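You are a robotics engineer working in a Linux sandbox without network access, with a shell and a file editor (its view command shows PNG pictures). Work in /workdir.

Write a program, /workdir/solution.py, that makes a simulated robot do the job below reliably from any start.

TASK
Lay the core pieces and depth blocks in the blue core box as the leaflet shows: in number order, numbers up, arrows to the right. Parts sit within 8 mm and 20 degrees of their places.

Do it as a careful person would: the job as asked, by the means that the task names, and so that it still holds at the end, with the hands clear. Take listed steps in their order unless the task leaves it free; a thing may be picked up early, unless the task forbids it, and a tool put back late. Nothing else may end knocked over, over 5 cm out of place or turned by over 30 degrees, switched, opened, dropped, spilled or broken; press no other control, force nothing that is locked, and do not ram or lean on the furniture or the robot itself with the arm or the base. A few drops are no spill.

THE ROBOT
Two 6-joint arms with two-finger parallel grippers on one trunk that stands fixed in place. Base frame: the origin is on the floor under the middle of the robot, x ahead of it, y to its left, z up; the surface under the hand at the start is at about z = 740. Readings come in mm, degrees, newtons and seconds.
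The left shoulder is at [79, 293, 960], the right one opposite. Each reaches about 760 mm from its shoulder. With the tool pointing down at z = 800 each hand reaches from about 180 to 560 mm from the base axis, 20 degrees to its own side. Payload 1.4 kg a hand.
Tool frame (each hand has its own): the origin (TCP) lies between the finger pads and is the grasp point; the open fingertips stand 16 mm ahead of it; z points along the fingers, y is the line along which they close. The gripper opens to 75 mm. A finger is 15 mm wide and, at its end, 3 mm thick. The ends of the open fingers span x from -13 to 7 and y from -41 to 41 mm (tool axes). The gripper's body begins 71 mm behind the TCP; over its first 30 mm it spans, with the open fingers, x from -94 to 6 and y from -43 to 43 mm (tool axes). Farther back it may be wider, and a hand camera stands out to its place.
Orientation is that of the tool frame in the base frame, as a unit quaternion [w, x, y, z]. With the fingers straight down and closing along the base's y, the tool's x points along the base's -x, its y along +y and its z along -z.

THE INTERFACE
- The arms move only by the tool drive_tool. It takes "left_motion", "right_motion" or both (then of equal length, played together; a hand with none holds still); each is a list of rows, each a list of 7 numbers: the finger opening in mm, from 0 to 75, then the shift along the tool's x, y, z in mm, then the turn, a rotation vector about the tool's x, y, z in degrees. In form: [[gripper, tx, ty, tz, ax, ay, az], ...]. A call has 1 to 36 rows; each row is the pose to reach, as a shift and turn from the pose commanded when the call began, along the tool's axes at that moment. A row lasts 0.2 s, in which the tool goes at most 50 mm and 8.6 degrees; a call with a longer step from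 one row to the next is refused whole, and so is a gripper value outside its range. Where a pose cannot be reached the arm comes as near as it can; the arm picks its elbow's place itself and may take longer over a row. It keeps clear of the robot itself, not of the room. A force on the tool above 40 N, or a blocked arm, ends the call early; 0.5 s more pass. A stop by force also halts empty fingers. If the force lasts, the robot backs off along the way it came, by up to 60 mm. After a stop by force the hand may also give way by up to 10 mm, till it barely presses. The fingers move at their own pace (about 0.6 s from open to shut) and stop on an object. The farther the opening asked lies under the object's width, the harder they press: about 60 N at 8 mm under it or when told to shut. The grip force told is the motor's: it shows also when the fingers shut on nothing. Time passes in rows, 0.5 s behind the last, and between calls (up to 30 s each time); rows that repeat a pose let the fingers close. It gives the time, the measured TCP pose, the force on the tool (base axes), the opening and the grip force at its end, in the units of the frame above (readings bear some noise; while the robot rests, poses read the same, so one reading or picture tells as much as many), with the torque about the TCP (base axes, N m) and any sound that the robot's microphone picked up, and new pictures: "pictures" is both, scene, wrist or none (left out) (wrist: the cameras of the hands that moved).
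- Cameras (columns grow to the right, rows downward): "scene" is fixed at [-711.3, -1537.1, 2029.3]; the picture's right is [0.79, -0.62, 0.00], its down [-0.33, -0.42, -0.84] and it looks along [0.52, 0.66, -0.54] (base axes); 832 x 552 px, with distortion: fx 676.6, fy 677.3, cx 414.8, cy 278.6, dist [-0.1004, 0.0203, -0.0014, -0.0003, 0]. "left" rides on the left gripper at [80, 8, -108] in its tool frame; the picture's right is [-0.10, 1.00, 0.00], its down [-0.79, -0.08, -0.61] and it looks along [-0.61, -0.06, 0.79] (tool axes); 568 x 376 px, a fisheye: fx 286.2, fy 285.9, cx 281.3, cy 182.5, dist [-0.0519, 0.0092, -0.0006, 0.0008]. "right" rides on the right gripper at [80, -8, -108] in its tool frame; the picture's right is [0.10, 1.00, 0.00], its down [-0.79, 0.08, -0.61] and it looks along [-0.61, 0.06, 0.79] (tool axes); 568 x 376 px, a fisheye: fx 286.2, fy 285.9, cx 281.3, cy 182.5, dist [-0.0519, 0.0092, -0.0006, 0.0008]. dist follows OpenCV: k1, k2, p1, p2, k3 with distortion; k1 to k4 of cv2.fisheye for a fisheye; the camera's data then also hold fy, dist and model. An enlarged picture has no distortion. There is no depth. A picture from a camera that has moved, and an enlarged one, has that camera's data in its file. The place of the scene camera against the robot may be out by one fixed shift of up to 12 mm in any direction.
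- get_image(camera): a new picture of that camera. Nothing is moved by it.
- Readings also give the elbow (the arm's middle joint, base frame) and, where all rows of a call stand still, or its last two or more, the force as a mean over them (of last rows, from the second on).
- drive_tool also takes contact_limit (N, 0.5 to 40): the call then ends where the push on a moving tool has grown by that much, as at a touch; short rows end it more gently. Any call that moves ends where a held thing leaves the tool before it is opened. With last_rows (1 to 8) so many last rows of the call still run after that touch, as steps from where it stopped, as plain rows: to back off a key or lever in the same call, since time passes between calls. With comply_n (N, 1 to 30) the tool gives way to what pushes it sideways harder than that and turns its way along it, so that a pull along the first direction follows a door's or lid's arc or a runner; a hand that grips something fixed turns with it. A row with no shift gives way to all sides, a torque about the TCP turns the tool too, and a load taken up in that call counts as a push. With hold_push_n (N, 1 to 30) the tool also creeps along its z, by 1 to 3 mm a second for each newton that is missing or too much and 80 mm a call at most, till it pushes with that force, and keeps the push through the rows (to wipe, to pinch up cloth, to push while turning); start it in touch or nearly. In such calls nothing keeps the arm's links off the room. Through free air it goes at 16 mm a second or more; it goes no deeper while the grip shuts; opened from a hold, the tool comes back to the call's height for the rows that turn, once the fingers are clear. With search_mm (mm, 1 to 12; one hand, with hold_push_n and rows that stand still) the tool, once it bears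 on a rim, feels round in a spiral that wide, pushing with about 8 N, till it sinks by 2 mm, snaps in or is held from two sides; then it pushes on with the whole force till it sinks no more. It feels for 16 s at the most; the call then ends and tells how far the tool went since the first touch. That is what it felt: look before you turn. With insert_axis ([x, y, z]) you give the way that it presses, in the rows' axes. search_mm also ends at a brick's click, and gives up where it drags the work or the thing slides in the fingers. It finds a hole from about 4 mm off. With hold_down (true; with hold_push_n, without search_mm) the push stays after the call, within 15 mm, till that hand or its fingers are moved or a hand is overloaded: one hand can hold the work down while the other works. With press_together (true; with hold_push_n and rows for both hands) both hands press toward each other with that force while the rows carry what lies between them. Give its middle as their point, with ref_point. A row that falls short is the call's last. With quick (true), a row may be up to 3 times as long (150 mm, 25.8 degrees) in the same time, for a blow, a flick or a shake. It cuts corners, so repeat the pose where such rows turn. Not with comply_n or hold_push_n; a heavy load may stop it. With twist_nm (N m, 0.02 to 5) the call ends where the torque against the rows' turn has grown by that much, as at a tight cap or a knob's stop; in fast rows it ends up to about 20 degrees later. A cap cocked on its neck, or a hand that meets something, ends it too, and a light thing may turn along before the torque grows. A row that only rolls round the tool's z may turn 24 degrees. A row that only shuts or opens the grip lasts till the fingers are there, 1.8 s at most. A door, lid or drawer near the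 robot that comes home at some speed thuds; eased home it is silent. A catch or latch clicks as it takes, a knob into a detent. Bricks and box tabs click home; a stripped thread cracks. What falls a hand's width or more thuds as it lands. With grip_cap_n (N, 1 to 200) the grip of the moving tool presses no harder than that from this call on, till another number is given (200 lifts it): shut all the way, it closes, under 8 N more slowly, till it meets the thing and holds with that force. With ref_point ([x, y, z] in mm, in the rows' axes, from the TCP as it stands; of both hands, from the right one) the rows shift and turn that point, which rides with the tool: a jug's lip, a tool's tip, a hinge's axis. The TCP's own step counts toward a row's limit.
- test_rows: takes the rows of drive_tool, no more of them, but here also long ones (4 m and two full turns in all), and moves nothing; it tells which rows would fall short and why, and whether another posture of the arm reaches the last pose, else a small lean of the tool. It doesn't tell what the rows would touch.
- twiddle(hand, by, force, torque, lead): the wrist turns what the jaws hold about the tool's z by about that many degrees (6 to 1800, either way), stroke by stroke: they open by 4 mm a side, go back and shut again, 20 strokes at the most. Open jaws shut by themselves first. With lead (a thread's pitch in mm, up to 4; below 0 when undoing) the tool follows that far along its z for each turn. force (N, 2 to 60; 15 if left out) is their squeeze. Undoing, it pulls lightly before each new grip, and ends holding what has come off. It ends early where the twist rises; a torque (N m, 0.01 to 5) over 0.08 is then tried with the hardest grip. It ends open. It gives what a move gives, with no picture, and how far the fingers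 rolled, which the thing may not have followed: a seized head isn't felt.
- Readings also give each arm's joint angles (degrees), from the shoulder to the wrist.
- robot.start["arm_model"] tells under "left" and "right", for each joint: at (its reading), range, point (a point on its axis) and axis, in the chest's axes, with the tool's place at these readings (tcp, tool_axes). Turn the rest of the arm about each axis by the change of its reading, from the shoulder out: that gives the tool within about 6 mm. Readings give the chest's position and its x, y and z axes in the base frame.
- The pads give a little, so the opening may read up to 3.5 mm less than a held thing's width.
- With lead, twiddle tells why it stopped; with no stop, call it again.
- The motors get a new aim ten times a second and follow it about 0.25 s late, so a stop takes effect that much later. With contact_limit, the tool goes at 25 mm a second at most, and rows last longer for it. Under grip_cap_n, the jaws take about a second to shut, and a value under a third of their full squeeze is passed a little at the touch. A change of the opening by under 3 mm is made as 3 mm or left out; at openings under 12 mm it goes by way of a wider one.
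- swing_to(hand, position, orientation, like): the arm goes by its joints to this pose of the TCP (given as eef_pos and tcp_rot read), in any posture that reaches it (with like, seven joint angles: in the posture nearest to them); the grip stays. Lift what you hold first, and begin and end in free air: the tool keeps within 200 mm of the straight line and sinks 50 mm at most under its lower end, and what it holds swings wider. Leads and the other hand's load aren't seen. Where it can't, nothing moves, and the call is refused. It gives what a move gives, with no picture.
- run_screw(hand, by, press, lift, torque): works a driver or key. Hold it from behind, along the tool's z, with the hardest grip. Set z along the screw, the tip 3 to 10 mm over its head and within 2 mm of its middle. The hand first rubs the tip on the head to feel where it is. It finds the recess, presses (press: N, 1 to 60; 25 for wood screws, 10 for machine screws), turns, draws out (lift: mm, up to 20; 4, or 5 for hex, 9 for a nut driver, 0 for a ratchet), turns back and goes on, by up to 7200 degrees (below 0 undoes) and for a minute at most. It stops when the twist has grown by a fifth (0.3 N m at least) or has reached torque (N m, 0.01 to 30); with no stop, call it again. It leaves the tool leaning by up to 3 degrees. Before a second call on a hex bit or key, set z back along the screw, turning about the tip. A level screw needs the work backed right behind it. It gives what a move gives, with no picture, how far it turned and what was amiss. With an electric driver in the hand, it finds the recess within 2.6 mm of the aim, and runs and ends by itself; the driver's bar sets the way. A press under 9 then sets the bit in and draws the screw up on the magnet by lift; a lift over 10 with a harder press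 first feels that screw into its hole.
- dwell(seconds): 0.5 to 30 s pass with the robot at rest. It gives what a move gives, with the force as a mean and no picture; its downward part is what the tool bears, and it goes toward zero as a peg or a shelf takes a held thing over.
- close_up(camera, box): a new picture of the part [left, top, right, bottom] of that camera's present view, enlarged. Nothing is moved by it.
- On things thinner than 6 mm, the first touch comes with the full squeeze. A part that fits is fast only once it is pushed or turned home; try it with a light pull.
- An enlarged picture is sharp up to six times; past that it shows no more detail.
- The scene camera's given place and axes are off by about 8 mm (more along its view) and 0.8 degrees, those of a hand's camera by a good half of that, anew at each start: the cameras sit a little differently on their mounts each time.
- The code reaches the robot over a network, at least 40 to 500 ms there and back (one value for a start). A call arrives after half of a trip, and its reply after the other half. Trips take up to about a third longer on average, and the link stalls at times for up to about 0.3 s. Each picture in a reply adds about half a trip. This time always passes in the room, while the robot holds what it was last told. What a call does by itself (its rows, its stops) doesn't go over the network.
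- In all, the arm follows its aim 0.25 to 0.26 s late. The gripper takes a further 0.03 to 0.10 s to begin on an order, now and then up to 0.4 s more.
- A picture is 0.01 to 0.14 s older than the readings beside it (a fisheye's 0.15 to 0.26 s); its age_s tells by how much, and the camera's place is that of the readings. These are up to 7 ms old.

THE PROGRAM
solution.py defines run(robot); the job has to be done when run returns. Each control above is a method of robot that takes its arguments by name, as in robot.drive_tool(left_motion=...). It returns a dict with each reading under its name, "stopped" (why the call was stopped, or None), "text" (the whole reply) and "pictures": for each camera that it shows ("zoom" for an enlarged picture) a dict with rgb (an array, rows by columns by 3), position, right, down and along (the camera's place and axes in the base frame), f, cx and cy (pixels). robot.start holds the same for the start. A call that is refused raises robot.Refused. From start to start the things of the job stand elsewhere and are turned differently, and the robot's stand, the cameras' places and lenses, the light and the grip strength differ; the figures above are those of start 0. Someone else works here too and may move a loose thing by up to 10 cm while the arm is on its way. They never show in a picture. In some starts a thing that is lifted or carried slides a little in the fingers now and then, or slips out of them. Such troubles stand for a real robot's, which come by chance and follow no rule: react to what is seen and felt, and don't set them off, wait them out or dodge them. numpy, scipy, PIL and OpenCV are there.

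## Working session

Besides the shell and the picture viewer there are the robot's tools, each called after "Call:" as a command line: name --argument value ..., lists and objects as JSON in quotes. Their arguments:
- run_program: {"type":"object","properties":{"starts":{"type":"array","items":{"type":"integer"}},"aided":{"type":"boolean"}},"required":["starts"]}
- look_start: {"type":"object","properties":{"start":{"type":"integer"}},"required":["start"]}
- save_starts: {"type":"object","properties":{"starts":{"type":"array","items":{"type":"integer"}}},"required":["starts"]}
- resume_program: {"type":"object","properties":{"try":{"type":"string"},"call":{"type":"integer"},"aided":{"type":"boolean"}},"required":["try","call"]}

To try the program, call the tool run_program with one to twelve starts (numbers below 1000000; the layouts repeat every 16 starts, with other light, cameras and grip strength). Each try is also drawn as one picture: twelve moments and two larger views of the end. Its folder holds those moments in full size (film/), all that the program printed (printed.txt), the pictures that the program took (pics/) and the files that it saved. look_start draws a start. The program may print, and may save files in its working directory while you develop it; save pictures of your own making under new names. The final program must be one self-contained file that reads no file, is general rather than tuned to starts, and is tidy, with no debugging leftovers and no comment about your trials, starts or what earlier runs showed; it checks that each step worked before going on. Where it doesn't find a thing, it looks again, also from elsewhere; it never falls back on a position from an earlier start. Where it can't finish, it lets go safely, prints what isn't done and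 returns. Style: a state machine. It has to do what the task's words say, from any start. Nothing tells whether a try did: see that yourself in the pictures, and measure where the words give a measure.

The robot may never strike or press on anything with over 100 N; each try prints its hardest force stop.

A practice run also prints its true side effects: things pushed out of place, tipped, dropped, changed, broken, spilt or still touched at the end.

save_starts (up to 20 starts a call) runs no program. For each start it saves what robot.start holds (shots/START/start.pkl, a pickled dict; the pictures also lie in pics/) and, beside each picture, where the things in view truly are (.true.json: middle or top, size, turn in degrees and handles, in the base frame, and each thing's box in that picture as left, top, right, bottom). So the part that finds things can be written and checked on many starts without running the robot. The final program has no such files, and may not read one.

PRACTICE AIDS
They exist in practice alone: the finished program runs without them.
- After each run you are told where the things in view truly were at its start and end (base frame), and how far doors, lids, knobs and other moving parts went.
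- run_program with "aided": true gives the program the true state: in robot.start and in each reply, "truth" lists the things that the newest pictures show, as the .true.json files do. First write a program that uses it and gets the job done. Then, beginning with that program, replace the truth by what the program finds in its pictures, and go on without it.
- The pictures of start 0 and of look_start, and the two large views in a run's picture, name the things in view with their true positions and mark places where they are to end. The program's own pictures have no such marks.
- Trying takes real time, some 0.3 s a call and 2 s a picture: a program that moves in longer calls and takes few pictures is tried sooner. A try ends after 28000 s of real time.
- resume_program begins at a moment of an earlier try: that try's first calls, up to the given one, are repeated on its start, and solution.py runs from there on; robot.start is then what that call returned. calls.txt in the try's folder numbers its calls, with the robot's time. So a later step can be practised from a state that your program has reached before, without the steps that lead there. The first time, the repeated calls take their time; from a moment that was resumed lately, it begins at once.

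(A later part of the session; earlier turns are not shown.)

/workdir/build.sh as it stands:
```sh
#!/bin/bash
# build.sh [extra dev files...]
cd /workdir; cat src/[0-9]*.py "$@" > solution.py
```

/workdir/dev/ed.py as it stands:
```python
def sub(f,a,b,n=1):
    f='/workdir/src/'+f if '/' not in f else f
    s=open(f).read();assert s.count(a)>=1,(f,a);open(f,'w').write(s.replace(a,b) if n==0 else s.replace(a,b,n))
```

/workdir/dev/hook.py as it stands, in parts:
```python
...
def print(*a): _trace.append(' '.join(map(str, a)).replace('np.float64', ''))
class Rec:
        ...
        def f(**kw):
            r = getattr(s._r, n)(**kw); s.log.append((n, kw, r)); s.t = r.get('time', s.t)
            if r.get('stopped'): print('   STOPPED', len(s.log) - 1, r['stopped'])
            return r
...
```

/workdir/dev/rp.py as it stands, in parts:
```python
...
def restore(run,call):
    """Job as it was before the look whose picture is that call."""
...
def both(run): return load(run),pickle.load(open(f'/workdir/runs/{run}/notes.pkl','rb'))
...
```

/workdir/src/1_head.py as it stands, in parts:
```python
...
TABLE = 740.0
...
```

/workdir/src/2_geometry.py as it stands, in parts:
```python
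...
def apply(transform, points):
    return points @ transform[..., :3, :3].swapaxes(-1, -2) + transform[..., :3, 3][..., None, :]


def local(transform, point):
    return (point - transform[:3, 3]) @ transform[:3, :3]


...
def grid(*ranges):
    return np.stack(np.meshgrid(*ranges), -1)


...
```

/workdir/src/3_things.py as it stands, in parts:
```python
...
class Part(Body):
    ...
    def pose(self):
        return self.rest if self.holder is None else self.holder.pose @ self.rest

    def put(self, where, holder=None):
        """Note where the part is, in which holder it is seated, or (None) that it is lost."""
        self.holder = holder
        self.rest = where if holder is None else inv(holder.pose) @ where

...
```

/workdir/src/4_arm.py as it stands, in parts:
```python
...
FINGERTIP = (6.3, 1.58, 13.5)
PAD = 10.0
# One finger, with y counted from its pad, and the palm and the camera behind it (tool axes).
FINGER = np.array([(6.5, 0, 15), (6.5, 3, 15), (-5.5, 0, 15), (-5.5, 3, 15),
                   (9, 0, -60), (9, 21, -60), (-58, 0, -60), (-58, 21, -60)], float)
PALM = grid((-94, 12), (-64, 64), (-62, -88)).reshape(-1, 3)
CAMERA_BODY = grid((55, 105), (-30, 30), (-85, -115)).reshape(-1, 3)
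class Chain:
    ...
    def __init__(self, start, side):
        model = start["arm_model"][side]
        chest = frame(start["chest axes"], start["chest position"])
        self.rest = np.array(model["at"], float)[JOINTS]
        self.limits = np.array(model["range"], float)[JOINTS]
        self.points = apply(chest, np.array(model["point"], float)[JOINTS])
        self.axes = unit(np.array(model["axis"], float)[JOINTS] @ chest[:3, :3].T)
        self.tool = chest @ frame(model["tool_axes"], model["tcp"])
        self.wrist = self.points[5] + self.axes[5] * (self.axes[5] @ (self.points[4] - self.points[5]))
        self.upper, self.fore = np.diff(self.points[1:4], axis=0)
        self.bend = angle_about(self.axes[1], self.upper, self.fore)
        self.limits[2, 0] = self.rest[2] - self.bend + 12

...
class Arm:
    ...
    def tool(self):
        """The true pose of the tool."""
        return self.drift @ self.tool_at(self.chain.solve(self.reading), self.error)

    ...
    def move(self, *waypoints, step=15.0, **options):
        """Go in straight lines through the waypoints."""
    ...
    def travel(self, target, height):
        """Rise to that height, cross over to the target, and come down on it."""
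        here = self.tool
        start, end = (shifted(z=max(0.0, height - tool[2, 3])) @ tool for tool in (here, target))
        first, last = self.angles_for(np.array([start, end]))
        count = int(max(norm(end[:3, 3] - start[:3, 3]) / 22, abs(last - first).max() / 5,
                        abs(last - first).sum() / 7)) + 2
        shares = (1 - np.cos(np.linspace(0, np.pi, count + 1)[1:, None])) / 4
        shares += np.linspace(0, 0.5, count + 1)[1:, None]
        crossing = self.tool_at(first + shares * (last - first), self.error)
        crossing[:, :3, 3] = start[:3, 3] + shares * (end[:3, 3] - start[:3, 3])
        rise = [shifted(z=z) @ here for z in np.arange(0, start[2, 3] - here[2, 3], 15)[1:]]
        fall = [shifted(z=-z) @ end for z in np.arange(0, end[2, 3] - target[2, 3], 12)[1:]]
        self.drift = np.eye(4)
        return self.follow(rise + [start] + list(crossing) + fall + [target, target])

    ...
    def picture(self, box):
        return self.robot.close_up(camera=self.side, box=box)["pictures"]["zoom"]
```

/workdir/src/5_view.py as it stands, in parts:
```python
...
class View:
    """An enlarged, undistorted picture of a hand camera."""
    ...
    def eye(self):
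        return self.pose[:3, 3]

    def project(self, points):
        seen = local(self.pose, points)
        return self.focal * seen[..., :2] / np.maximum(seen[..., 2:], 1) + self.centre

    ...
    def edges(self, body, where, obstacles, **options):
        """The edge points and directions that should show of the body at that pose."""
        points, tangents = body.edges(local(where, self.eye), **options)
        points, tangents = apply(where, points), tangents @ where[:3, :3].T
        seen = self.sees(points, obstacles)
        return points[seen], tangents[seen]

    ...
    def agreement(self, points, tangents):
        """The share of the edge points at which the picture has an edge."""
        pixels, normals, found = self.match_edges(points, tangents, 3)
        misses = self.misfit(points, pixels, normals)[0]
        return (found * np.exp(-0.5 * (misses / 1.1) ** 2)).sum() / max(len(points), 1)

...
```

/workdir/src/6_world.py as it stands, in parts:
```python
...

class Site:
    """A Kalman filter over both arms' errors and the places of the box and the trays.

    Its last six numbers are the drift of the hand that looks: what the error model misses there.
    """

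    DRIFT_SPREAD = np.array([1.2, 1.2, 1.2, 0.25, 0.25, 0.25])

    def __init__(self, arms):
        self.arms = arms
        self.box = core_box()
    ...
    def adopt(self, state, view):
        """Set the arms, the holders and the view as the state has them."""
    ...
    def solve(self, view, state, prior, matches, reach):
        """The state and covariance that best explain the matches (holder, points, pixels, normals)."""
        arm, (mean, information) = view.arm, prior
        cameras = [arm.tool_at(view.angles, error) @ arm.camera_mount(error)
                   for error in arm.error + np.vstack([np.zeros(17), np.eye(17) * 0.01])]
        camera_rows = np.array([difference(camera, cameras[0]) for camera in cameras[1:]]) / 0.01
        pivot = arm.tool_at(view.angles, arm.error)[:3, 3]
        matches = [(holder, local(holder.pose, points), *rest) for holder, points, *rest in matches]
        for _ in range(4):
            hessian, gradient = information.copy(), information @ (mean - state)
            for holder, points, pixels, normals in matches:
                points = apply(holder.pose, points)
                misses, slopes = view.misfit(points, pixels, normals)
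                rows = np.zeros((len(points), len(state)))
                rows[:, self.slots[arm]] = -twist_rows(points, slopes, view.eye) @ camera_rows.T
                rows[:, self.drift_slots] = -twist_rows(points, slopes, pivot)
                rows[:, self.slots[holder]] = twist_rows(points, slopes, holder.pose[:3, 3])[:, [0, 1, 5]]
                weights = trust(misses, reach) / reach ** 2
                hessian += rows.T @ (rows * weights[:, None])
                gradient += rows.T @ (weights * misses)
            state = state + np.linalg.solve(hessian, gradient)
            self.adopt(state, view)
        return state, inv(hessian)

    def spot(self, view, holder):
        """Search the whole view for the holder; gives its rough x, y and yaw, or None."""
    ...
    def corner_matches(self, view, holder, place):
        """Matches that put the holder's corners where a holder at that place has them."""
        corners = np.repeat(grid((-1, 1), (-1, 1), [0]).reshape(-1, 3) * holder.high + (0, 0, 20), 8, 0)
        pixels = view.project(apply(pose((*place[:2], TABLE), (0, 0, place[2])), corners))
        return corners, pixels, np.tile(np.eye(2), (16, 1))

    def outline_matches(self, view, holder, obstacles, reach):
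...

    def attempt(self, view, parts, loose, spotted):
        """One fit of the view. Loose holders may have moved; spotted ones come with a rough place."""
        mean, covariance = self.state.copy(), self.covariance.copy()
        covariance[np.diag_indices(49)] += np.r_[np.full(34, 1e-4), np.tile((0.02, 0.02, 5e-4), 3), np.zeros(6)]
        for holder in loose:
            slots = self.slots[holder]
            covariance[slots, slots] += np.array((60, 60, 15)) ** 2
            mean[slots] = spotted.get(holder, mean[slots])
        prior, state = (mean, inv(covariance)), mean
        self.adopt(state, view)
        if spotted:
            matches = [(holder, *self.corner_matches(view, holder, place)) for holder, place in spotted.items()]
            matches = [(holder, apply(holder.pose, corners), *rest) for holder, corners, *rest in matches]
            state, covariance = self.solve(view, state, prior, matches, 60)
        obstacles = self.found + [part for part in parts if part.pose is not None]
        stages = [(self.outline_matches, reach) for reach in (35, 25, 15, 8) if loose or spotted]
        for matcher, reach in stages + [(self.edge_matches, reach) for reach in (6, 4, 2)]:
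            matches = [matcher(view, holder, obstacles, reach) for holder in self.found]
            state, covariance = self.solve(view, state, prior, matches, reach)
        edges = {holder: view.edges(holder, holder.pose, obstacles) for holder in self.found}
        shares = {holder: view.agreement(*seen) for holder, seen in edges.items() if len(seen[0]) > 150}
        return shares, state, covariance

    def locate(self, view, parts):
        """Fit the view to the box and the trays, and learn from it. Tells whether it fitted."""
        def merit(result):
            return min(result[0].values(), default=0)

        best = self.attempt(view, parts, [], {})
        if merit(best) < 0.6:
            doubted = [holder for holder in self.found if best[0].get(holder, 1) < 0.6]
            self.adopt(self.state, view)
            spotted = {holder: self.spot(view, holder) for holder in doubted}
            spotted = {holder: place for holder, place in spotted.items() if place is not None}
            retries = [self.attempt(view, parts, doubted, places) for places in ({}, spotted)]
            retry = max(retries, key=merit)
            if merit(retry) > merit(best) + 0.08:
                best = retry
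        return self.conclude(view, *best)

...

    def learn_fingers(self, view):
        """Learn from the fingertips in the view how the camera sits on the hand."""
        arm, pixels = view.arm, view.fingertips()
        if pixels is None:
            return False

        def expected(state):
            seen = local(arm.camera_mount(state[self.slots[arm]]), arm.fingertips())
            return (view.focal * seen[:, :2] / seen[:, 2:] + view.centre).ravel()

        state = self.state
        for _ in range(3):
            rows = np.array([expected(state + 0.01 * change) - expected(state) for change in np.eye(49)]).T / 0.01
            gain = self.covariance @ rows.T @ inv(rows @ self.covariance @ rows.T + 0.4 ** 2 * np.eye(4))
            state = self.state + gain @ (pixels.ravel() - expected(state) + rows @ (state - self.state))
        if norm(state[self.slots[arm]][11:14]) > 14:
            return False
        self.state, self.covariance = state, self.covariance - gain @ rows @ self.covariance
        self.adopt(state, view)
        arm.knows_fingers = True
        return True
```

View /tmp/m.png

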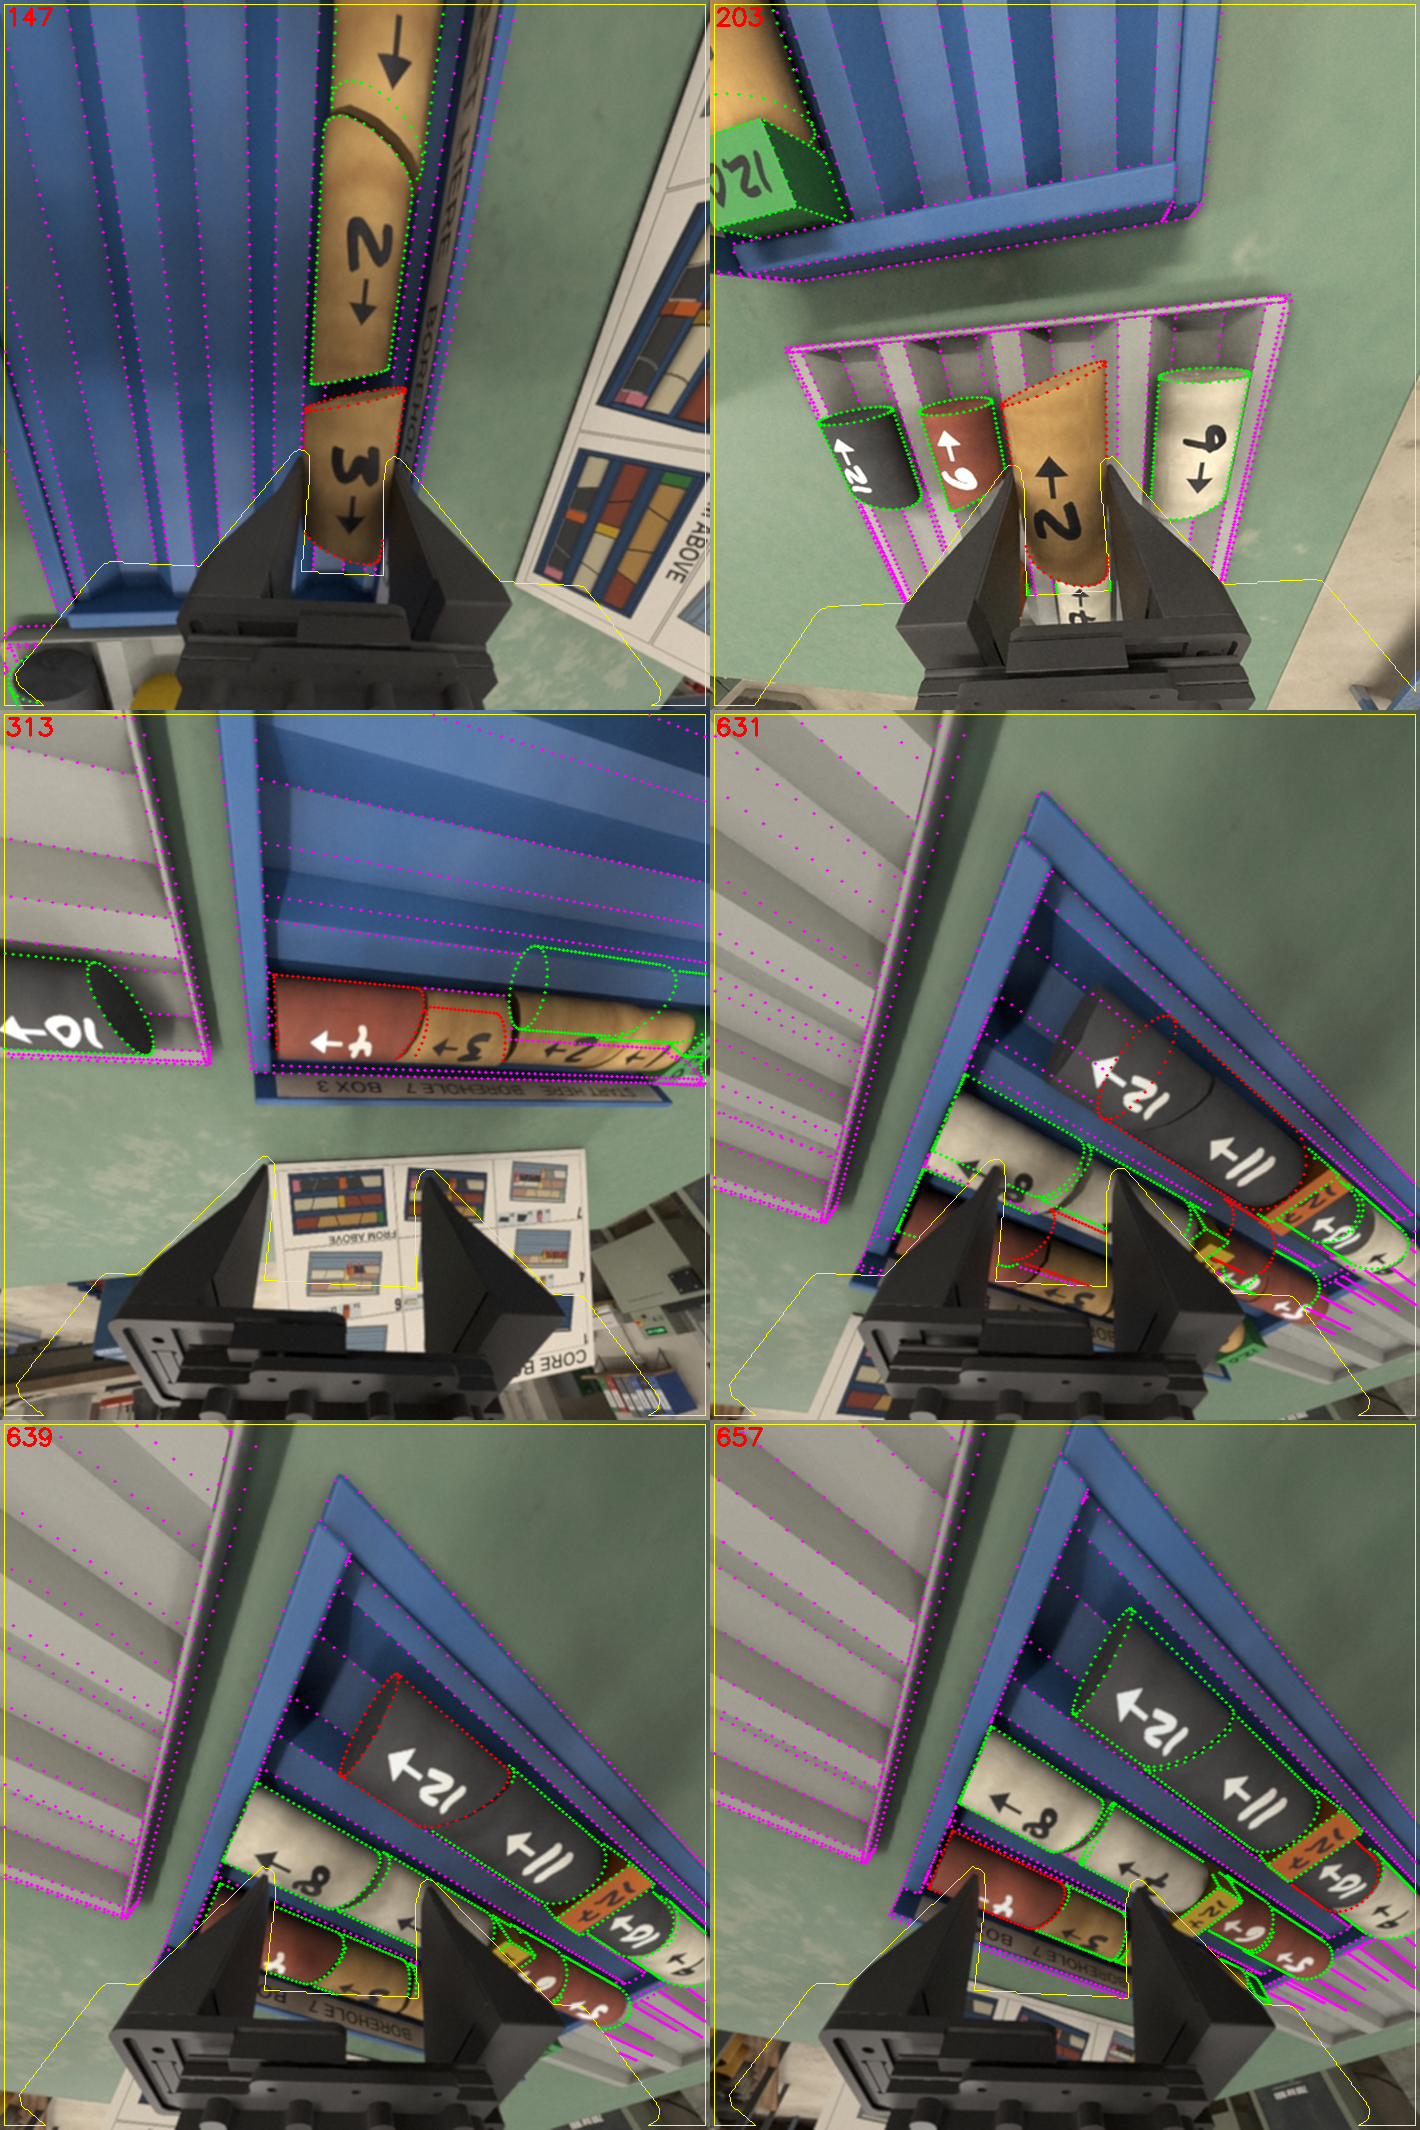

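```bash
cd /workdir/dev; cat > /tmp/e1.py <<'E'
import sys;sys.path.insert(0,'/workdir/dev')
from ed import sub
sub('4_arm.py',"PALM = grid((-94, 12), (-64, 64), (-62, -88)).reshape(-1, 3)","PALM = grid((-94, 8), (-44, 44), (-68, -90)).reshape(-1, 3)")
sub('4_arm.py',"self.limits[2, 0] = self.rest[2] - self.bend + 12","self.limits[2, 0] = self.rest[2] - self.bend + LEAST_BEND")
sub('4_arm.py',"PAD = 10.0\n","PAD = 10.0\n# With a straighter elbow than this, the joints' friction reads as a large force.\nLEAST_BEND = 18.0\n")
sub('4_arm.py',"""        crossing[:, :3, 3] = start[:3, 3] + shares * (end[:3, 3] - start[:3, 3])
""","""        # It is the wrist that goes in a straight line, so the way is in reach if both its ends are.
        wrist = local(self.chain.tool, self.chain.wrist)
        crossing[:, :3, 3] = start[:3, 3] + shares * (end[:3, 3] - start[:3, 3])
        swerve = (start[:3, :3] + shares[..., None] * (end[:3, :3] - start[:3, :3]) - crossing[:, :3, :3]) @ wrist
        crossing[:, :2, 3] += swerve[:, :2]
""")
E
python /tmp/e1.py; cd /workdir; ./build.sh dev/hook.py; cd dev; cat > s4.py <<'E'
from rp import *
from builtins import print
run=both(sys.argv[1])
for c in map(int,sys.argv[2:]):
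    job,arm,(a,k)=restore(run,c);s=job.site;v=View(arm,arm.picture(0))
    if job.holding: job.part.put(arm.tool@inv(job.move.grip))
    b=s.state.copy()
    for loose in ([],[s.box]):
        sh,st,cov=s.attempt(v,job.parts,loose,{});print(c,np.round(list(sh.values()),2),'box',(st-b)[34:37],'drift',st[43:])
E
python s4.py 011_start6 147 203 313 631 639 657; cat t3b.py
```

```text
147 [0.5] box [ 0.3  0.2 -0. ] drift [-1.2 -0.3  0.7  0.2 -0.   0.1]
147 [0.9] box [ 3.2  1.1 -0.6] drift [-0.7 -0.5 -1.8 -0.2 -0.  -0. ]
203 [0.5 0.9] box [-0.4  0.2  0. ] drift [-0.3  0.3 -0.2  0.   0.1  0. ]
203 [0.8 0.9] box [-0.8 -7.8  0. ] drift [-0.5  0.4 -0.2  0.   0.1  0. ]
313 [0.3 0.3] box [ 0.2  0.  -0. ] drift [-0.5  0.1  0.2 -0.   0.1  0. ]
313 [0.4 0.4] box [-9.4 -0.9  0.2] drift [ 0.4  0.1  1.  -0.  -0.  -0. ]
631 [0.3 0.3 0.3] box [ 0.1  0.  -0. ] drift [-0.7 -0.1  0.3 -0.1 -0.   0.1]
631 [0.5 0.3 0.4] box [13.8  2.4 -0.1] drift [-0.4 -1.3  0.3 -0.1  0.   0. ]
639 [0.4 0.5 0.3] box [0.  0.2 0. ] drift [ 0.2 -0.3  1.   0.  -0.1 -0.2]
639 [0.8 0.5 0.3] box [-9.4 -1.7  0.5] drift [-0.4  1.1  2.2  0.2  0.   0.1]
657 [0.3 0.2 0.4] box [ 0.6 -1.3 -0.2] drift [-0.2  0.6  1.2  0.1 -0.1  0.1]
657 [0.8 0.4 0.8] box [-1.9 -2.9 -0.1] drift [ 1.8  0.3 -0.2  0.2 -0.2  0. ]
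from t3 import *
for st in map(int,sys.argv[1:]):
    job=world(st);t=time.time();out=[]
    while job.choose() is State.APPROACH and len(out)<40:
        m=job.move;p=job.part;U=m.target@m.grip
        out.append('%s:%s%.1f%s'%(p.mark,m.arm.side[0],m.cost,('r%.0f'%job_r if abs(job_r:=twist(inv(job.planner.home(p))@m.target)[3])>1 else '') if m.final else '>'+'BLR'[job.site.holders.index(m.holder)]));p.put(m.target,m.holder)
    print(st,'%.0fs'%(time.time()-t),len(out),sum(map(job.is_home,job.parts)),' '.join(out),flush=True)
```

```bash
cd /workdir/dev; cat > /tmp/e2.py <<'E'
import sys;sys.path.insert(0,'/workdir/dev')
from ed import sub
s=open('/workdir/src/6_world.py').read()
a=s.index('    def attempt(self');b=s.index('    def learn_fingers')
s=s[:a]+'''    def attempt(self, view, parts, nudged=(), spotted=None):
        """One fit of the view. Nudged holders may have shifted a little; a spotted one comes with a rough place."""
        mean, covariance = self.state.copy(), self.covariance.copy()
        covariance[np.diag_indices(49)] += np.r_[np.full(34, 1e-4), np.tile((0.02, 0.02, 5e-4), 3), np.zeros(6)]
        stages = [(self.outline_matches, reach) for reach in (15, 8) if nudged]
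        for holder in nudged:
            covariance[self.slots[holder], self.slots[holder]] += np.array((3, 3, 1)) ** 2
        if spotted is not None:
            holder, place = spotted
            covariance[self.slots[holder], self.slots[holder]] += np.array((60, 60, 15)) ** 2
            mean[self.slots[holder]] = place
            stages = [(self.outline_matches, reach) for reach in (35, 25, 15, 8)]
        prior, state = (mean, inv(covariance)), mean
        self.adopt(self.state, view)
        corners = [] if spotted is None else [self.corner_matches(view, *spotted)]
        self.adopt(state, view)
        if corners:
            state, covariance = self.solve(view, state, prior, corners, 60)
        obstacles = self.found + [part for part in parts if part.pose is not None]
        for matcher, reach in stages + [(self.edge_matches, reach) for reach in (6, 4, 2)]:
            matches = [matcher(view, holder, obstacles, reach) for holder in self.found]
            state, covariance = self.solve(view, state, prior, matches, reach)
        shares = {}
        for holder in self.found:
            points, tangents = view.edges(holder, holder.pose, obstacles)
            if ((260 / norm(points - view.eye, axis=1)) ** 2).sum() > 150:
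                shares[holder] = view.agreement(points, tangents)
        return Fit(shares, state, covariance)

    def locate(self, view, parts):
        """Fit the view to the box and the trays, and learn from it. Gives those that do not fit."""
        fit = self.attempt(view, parts)
        if fit.below(0.7):
            retry = self.attempt(view, parts, fit.below(0.7))
            if retry.worst > fit.worst + 0.08:
                fit = retry
        self.conclude(view, fit)
        return fit.below(FITS)

    def discover(self, view, holder, parts):
        """Find the holder in a view that shows most of it, wherever it was thought to be."""
        self.adopt(self.state, view)
        place = self.spot(view, holder)
        if place is None:
            return False
        known = list(self.found)
        self.found += [holder] * (holder not in known)
        fit = self.attempt(view, parts, spotted=(holder, place))
        fit.shares = {holder: fit.shares.get(holder, 0)}
        if fit.worst < FITS:
            self.found = known
        self.conclude(view, fit)
        return fit.worst >= FITS

    def conclude(self, view, fit):
        """Keep a fit that agrees with the picture."""
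        self.adopt(fit.state if fit.worst >= FITS else self.state, view)
        if fit.worst >= FITS:
            self.state[:43], self.covariance[:43, :43] = fit.state[:43], fit.covariance[:43, :43]

'''+s[b:]
s=s.replace('''

class Site:''','''
FITS = 0.55


@dataclass
class Fit:
    """The filter's state after a view, and for each holder in it the share of its edges that agree."""

    shares: dict
    state: np.ndarray
    covariance: np.ndarray

    @property
    def worst(self):
        return min(self.shares.values(), default=1)

    def below(self, share):
        return [holder for holder in self.shares if self.shares[holder] < share]


class Site:''',1)
s=s.replace('''        pixels = view.project(apply(pose((*place[:2], TABLE), (0, 0, place[2])), corners))
        return corners, pixels, np.tile(np.eye(2), (16, 1))
''','''        corners = apply(pose((*place[:2], TABLE), (0, 0, place[2])), corners)
        return holder, corners, view.project(corners), np.tile(np.eye(2), (16, 1))
''')
s=s.replace('''        self.adopt(self.state, view)
        corners = [] if spotted is None else [self.corner_matches(view, *spotted)]
        self.adopt(state, view)
        if corners:
            state, covariance = self.solve(view, state, prior, corners, 60)
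''','''        self.adopt(state, view)
        if spotted is not None:
            state, covariance = self.solve(view, state, prior, [self.corner_matches(view, *spotted)], 60)
''')
open('/workdir/src/6_world.py','w').write(s)
E
python /tmp/e2.py; cd /workdir; ./build.sh dev/hook.py; cd dev; cat > s4.py <<'E'
from rp import *
from builtins import print
for name in sys.argv[1:]:
  run=both(name);out=[];W=[]
  for n in run[1]:
    c=n[0]
    job,arm,(a,k)=restore(run,c);s=job.site;v=View(arm,arm.picture(0))
    if job.holding: job.part.put(arm.tool@inv(job.move.grip))
    b=s.state.copy();f=s.attempt(v,job.parts);W.append(f.worst)
    if f.below(0.7):
        g=s.attempt(v,job.parts,f.below(0.7));out.append('%d %s>%s %s'%(c,np.round(list(f.shares.values()),2).tolist(),np.round(list(g.shares.values()),2).tolist(),(g.state-b)[34:37].round(1).tolist()))
  print(name,len(W),np.percentile(W,[10,25,50]).round(2).tolist(),' | '.join(out),flush=True)
E
python s4.py 011_start0 011_start7 011_start2 011_start6
```

```text
011_start0 109 [0.74, 0.79, 0.85] 42 [0.61, 0.76]>[0.85, 0.86] [0.3, 0.6, 0.1] | 70 [0.95, 0.64]>[0.95, 0.76] [0.2, 0.1, 0.0]
011_start7 83 [0.77, 0.82, 0.89] 278 [0.68, 0.84]>[0.69, 0.83] [-0.2, -0.0, -0.0]
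011_start2 166 [0.74, 0.8, 0.85] 11 [0.69]>[0.68] [0.7, 0.1, -0.0] | 66 [0.86, 0.55]>[0.92, 0.8] [0.1, -0.1, -0.0] | 215 [0.91, 0.7]>[0.91, 0.72] [0.0, -0.1, 0.0] | 348 [0.9, 0.7]>[0.92, 0.71] [-0.0, -0.0, 0.0] | 497 [0.86, 0.69]>[0.86, 0.69] [0.0, -0.1, -0.0] | 522 [0.85, 0.7]>[0.85, 0.7] [-0.0, 0.0, -0.0] | 527 [0.67, 0.68]>[0.67, 0.75] [0.6, 0.3, 0.1] | 532 [0.69, 0.71]>[0.77, 0.77] [0.2, -1.1, 0.1] | 546 [0.52, 0.77]>[0.75, 0.84] [0.1, -1.7, 0.1] | 552 [0.92, 0.55]>[0.92, 0.75] [0.0, -0.0, -0.0] | 661 [0.74, 0.63]>[0.74, 0.63] [0.1, 0.0, 0.0] | 666 [0.78, 0.67]>[0.77, 0.67] [0.0, 0.0, 0.0]
011_start6 215 [0.34, 0.57, 0.78] 23 [0.67]>[0.69] [-0.2, -0.1, -0.1] | 47 [0.66, 0.69]>[0.73, 0.79] [-0.5, 0.4, 0.1] | 147 [0.5]>[0.61] [2.0, 0.2, -0.4] | 173 [0.88, 0.38]>[0.88, 0.55] [-0.2, 0.0, 0.0] | 185 [0.67, 0.76]>[0.67, 0.76] [0.2, -0.1, -0.1] | 190 [0.68, 0.78]>[0.68, 0.78] [0.2, -0.0, -0.1] | 203 [0.49, 0.87]>[0.55, 0.87] [-0.8, -1.7, 0.0] | 239 [0.79, 0.69]>[0.93, 0.7] [0.4, 0.1, 0.0] | 286 [0.9, 0.7]>[0.91, 0.73] [0.5, -0.0, 0.0] | 288 [0.34, 0.35]>[0.88, 0.36] [5.6, 0.8, 0.3] | 290 [0.52, 0.54]>[0.91, 0.72] [1.3, -0.0, 0.0] | 294 [0.41, 0.53]>[0.49, 0.6] [2.0, -0.4, 0.1] | 296 [0.44, 0.35]>[0.9, 0.74] [-1.7, -0.4, -0.1] | 298 [0.41, 0.34]>[0.41, 0.34] [-0.2, 1.4, 0.1] | 300 [0.44, 0.41]>[0.53, 0.67] [-2.6, -0.7, -0.1] | 302 [0.5, 0.58]>[0.52, 0.57] [0.9, -0.1, 0.1] | 304 [0.53, 0.75]>[0.53, 0.75] [-0.6, -0.1, -0.0] | 307 [0.36, 0.34]>[0.36, 0.37] [-0.1, -1.0, 0.1] | 309 [0.31, 0.41]>[0.3, 0.37] [2.1, -2.0, -0.2] | 311 [0.24, 0.39]>[0.34, 0.48] [2.2, -2.4, 0.1] | 313 [0.32, 0.35]>[0.41, 0.37] [-1.6, -0.6, 0.2] | 315 [0.46, 0.74]>[0.45, 0.73] [0.1, -0.5, 0.0] | 318 [0.41, 0.73]>[0.41, 0.72] [0.2, -0.3, 0.0] | 320 [0.39, 0.67]>[0.42, 0.71] [1.3, -1.7, -0.1] | 322 [0.36,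 0.7]>[0.36, 0.71] [0.5, -0.9, 0.1] | 324 [0.41, 0.71]>[0.43, 0.71] [-0.1, 0.4, 0.0] | 326 [0.39, 0.82]>[0.5, 0.8] [1.0, -0.7, -0.0] | 331 [0.38]>[0.38] [0.8, 0.9, -0.2] | 335 [0.35, 0.68]>[0.34, 0.69] [0.9, 0.4, 0.2] | 339 [0.31]>[0.26] [2.9, -1.1, -0.2] | 380 [0.8, 0.65]>[0.92, 0.66] [0.4, 0.0, 0.0] | 478 [0.93, 0.69]>[0.93, 0.69] [0.1, -0.1, -0.0] | 516 [0.69]>[0.75] [-0.5, -0.5, -0.0] | 631 [0.32, 0.29]>[0.43, 0.51] [0.8, 2.6, -0.0] | 633 [0.38, 0.31]>[0.68, 0.37] [-1.9, -1.1, -0.3] | 635 [0.4, 0.41]>[0.83, 0.77] [4.2, 0.2, -0.6] | 637 [0.63, 0.56]>[0.83, 0.76] [-0.7, -1.1, -0.1] | 639 [0.38, 0.31]>[0.48, 0.33] [-0.5, -2.1, 0.2] | 641 [0.35, 0.45]>[0.83, 0.46] [5.3, 1.5, -0.2] | 643 [0.27, 0.32]>[0.71, 0.43] [5.3, 1.7, -0.1] | 647 [0.7, 0.35]>[0.79, 0.72] [-0.8, -0.3, 0.0] | 649 [0.25, 0.41]>[0.58, 0.42] [3.9, 1.1, 0.1] | 651 [0.43, 0.37]>[0.81, 0.76] [-3.7, -1.2, -0.1] | 653 [0.48, 0.28]>[0.84, 0.8] [0.7, 1.9, 0.2] | 655 [0.4, 0.38]>[0.4, 0.76] [-2.2, -2.0, 0.2] | 657 [0.3, 0.4]>[0.83, 0.78] [-2.4, -2.5, -0.2] | 659 [0.25, 0.33]>[0.81, 0.36] [4.6, 1.7, -0.0] | 661 [0.45, 0.28]>[0.54, 0.31] [-2.3, -1.0, 0.1] | 663 [0.73, 0.41]>[0.72, 0.44] [0.1, 0.1, -0.0] | 665 [0.51, 0.42]>[0.77, 0.42] [2.5, 1.4, -0.1] | 670 [0.85, 0.28]>[0.85, 0.31] [-0.6, -0.1, 0.0] | 675 [0.33]>[0.96] [-2.5, -1.6, -0.2] | 697 [0.57, 0.77]>[0.83, 0.76] [2.6, -0.5, -0.0] | 699 [0.24, 0.75]>[0.81, 0.74] [2.6, 2.1, 0.0] | 701 [0.24, 0.75]>[0.82, 0.76] [2.6, 2.2, 0.0] | 703 [0.62, 0.75]>[0.81, 0.76] [2.6, 2.0, 0.0] | 709 [0.3, 0.78]>[0.78, 0.79] [1.9, 2.3, 0.1] | 711 [0.57, 0.66]>[0.78, 0.78] [-0.1, 0.5, 0.0] | 741 [0.16]>[0.85] [0.0, -0.1, -0.0] | 746 [0.53, 0.76]>[0.81, 0.76] [0.0, -1.6, -0.0] | 756 [0.56, 0.73]>[0.86, 0.8] [0.0, 0.6, -0.0] | 760 [0.38, 0.7]>[0.87, 0.81] [-0.5, -0.1, 0.1] | 762 [0.4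, 0.7]>[0.87, 0.82] [0.1, 0.2, -0.0] | 768 [0.68, 0.8]>[0.88, 0.79] [-1.9, -0.1, 0.1] | 770 [0.58, 0.81]>[0.82, 0.81] [-1.9, 0.1, 0.1] | 807 [0.58, 0.8]>[0.83, 0.81] [-1.5, -0.1, 0.1] | 827 [0.88, 0.49]>[0.95, 0.36] [0.4, 0.1, -0.1]
```

```bash
cd /workdir/dev; cat > /tmp/e3.py <<'E'
import sys;sys.path.insert(0,'/workdir/dev')
from ed import sub
sub('6_world.py',"        stages = [(self.outline_matches, reach) for reach in (15, 8) if nudged]\n","        stages = ST(self) if nudged else []\n        if nudged: covariance[self.drift_slots, self.drift_slots] *= DR\n")
E
cp ../src/6_world.py /tmp/6_world.bak; python /tmp/e3.py; cd /workdir; ./build.sh dev/hook.py; cp /tmp/6_world.bak src/6_world.py; cd dev; cat > s5.py <<'E'
from rp import *
from builtins import print
import solution as S
run=both('011_start6');C=[147,173,203,288,290,294,298,631,633,639,641,649,659,661,670,827]
print(' '*34,C)
for o,e in (((15,8),()),((25,15,8),()),((),(14,9)),((25,15),(9,)),((),(20,13,9)),((15,),(12,8))):
  for dr in (1,9):
    S.DR=dr;S.ST=lambda s:[(s.outline_matches,r) for r in o]+[(s.edge_matches,r) for r in e];W=[]
    for c in C:
        job,arm,(a,k)=restore(run,c);s=job.site;v=View(arm,arm.picture(0))
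        if job.holding: job.part.put(arm.tool@inv(job.move.grip))
        f=s.attempt(v,job.parts);W.append(s.attempt(v,job.parts,f.below(0.7) or s.found).worst)
    print('%-30s'%str((o,e,dr)),np.array(np.array(W)*100,int).tolist(),round(np.mean(W),2),flush=True)
E
python s5.py
```

```text
                                   [147, 173, 203, 288, 290, 294, 298, 631, 633, 639, 641, 649, 659, 661, 670, 827]
((15, 8), (), 1)               [61, 55, 55, 35, 71, 48, 34, 43, 36, 33, 46, 42, 35, 30, 30, 35] 0.44
((15, 8), (), 9)               [92, 54, 55, 78, 74, 77, 38, 44, 35, 33, 77, 44, 78, 30, 30, 35] 0.55
((25, 15, 8), (), 1)           [69, 55, 55, 35, 71, 48, 34, 43, 36, 33, 46, 41, 35, 30, 30, 36] 0.44
((25, 15, 8), (), 9)           [92, 55, 55, 78, 74, 77, 38, 43, 35, 33, 77, 45, 78, 30, 30, 34] 0.55
((), (14, 9), 1)               [92, 55, 55, 33, 72, 72, 34, 32, 37, 33, 46, 42, 72, 40, 75, 59] 0.54
((), (14, 9), 9)               [92, 54, 55, 37, 74, 77, 35, 40, 34, 34, 46, 68, 72, 67, 74, 59] 0.58
((25, 15), (9,), 1)            [92, 54, 55, 35, 72, 70, 37, 42, 37, 33, 46, 41, 78, 40, 75, 36] 0.53
((25, 15), (9,), 9)            [92, 55, 58, 78, 74, 77, 40, 45, 34, 69, 77, 76, 78, 68, 76, 36] 0.65
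((), (20, 13, 9), 1)           [92, 81, 55, 78, 72, 72, 40, 38, 44, 32, 46, 68, 78, 41, 75, 59] 0.61
((), (20, 13, 9), 9)           [92, 81, 55, 78, 74, 77, 40, 43, 47, 53, 78, 74, 78, 70, 75, 59] 0.68
((15,), (12, 8), 1)            [92, 54, 55, 78, 73, 72, 38, 46, 37, 34, 46, 41, 78, 40, 75, 34] 0.56
((15,), (12, 8), 9)            [92, 54, 55, 78, 74, 77, 40, 45, 37, 69, 77, 77, 79, 68, 75, 36] 0.65
```

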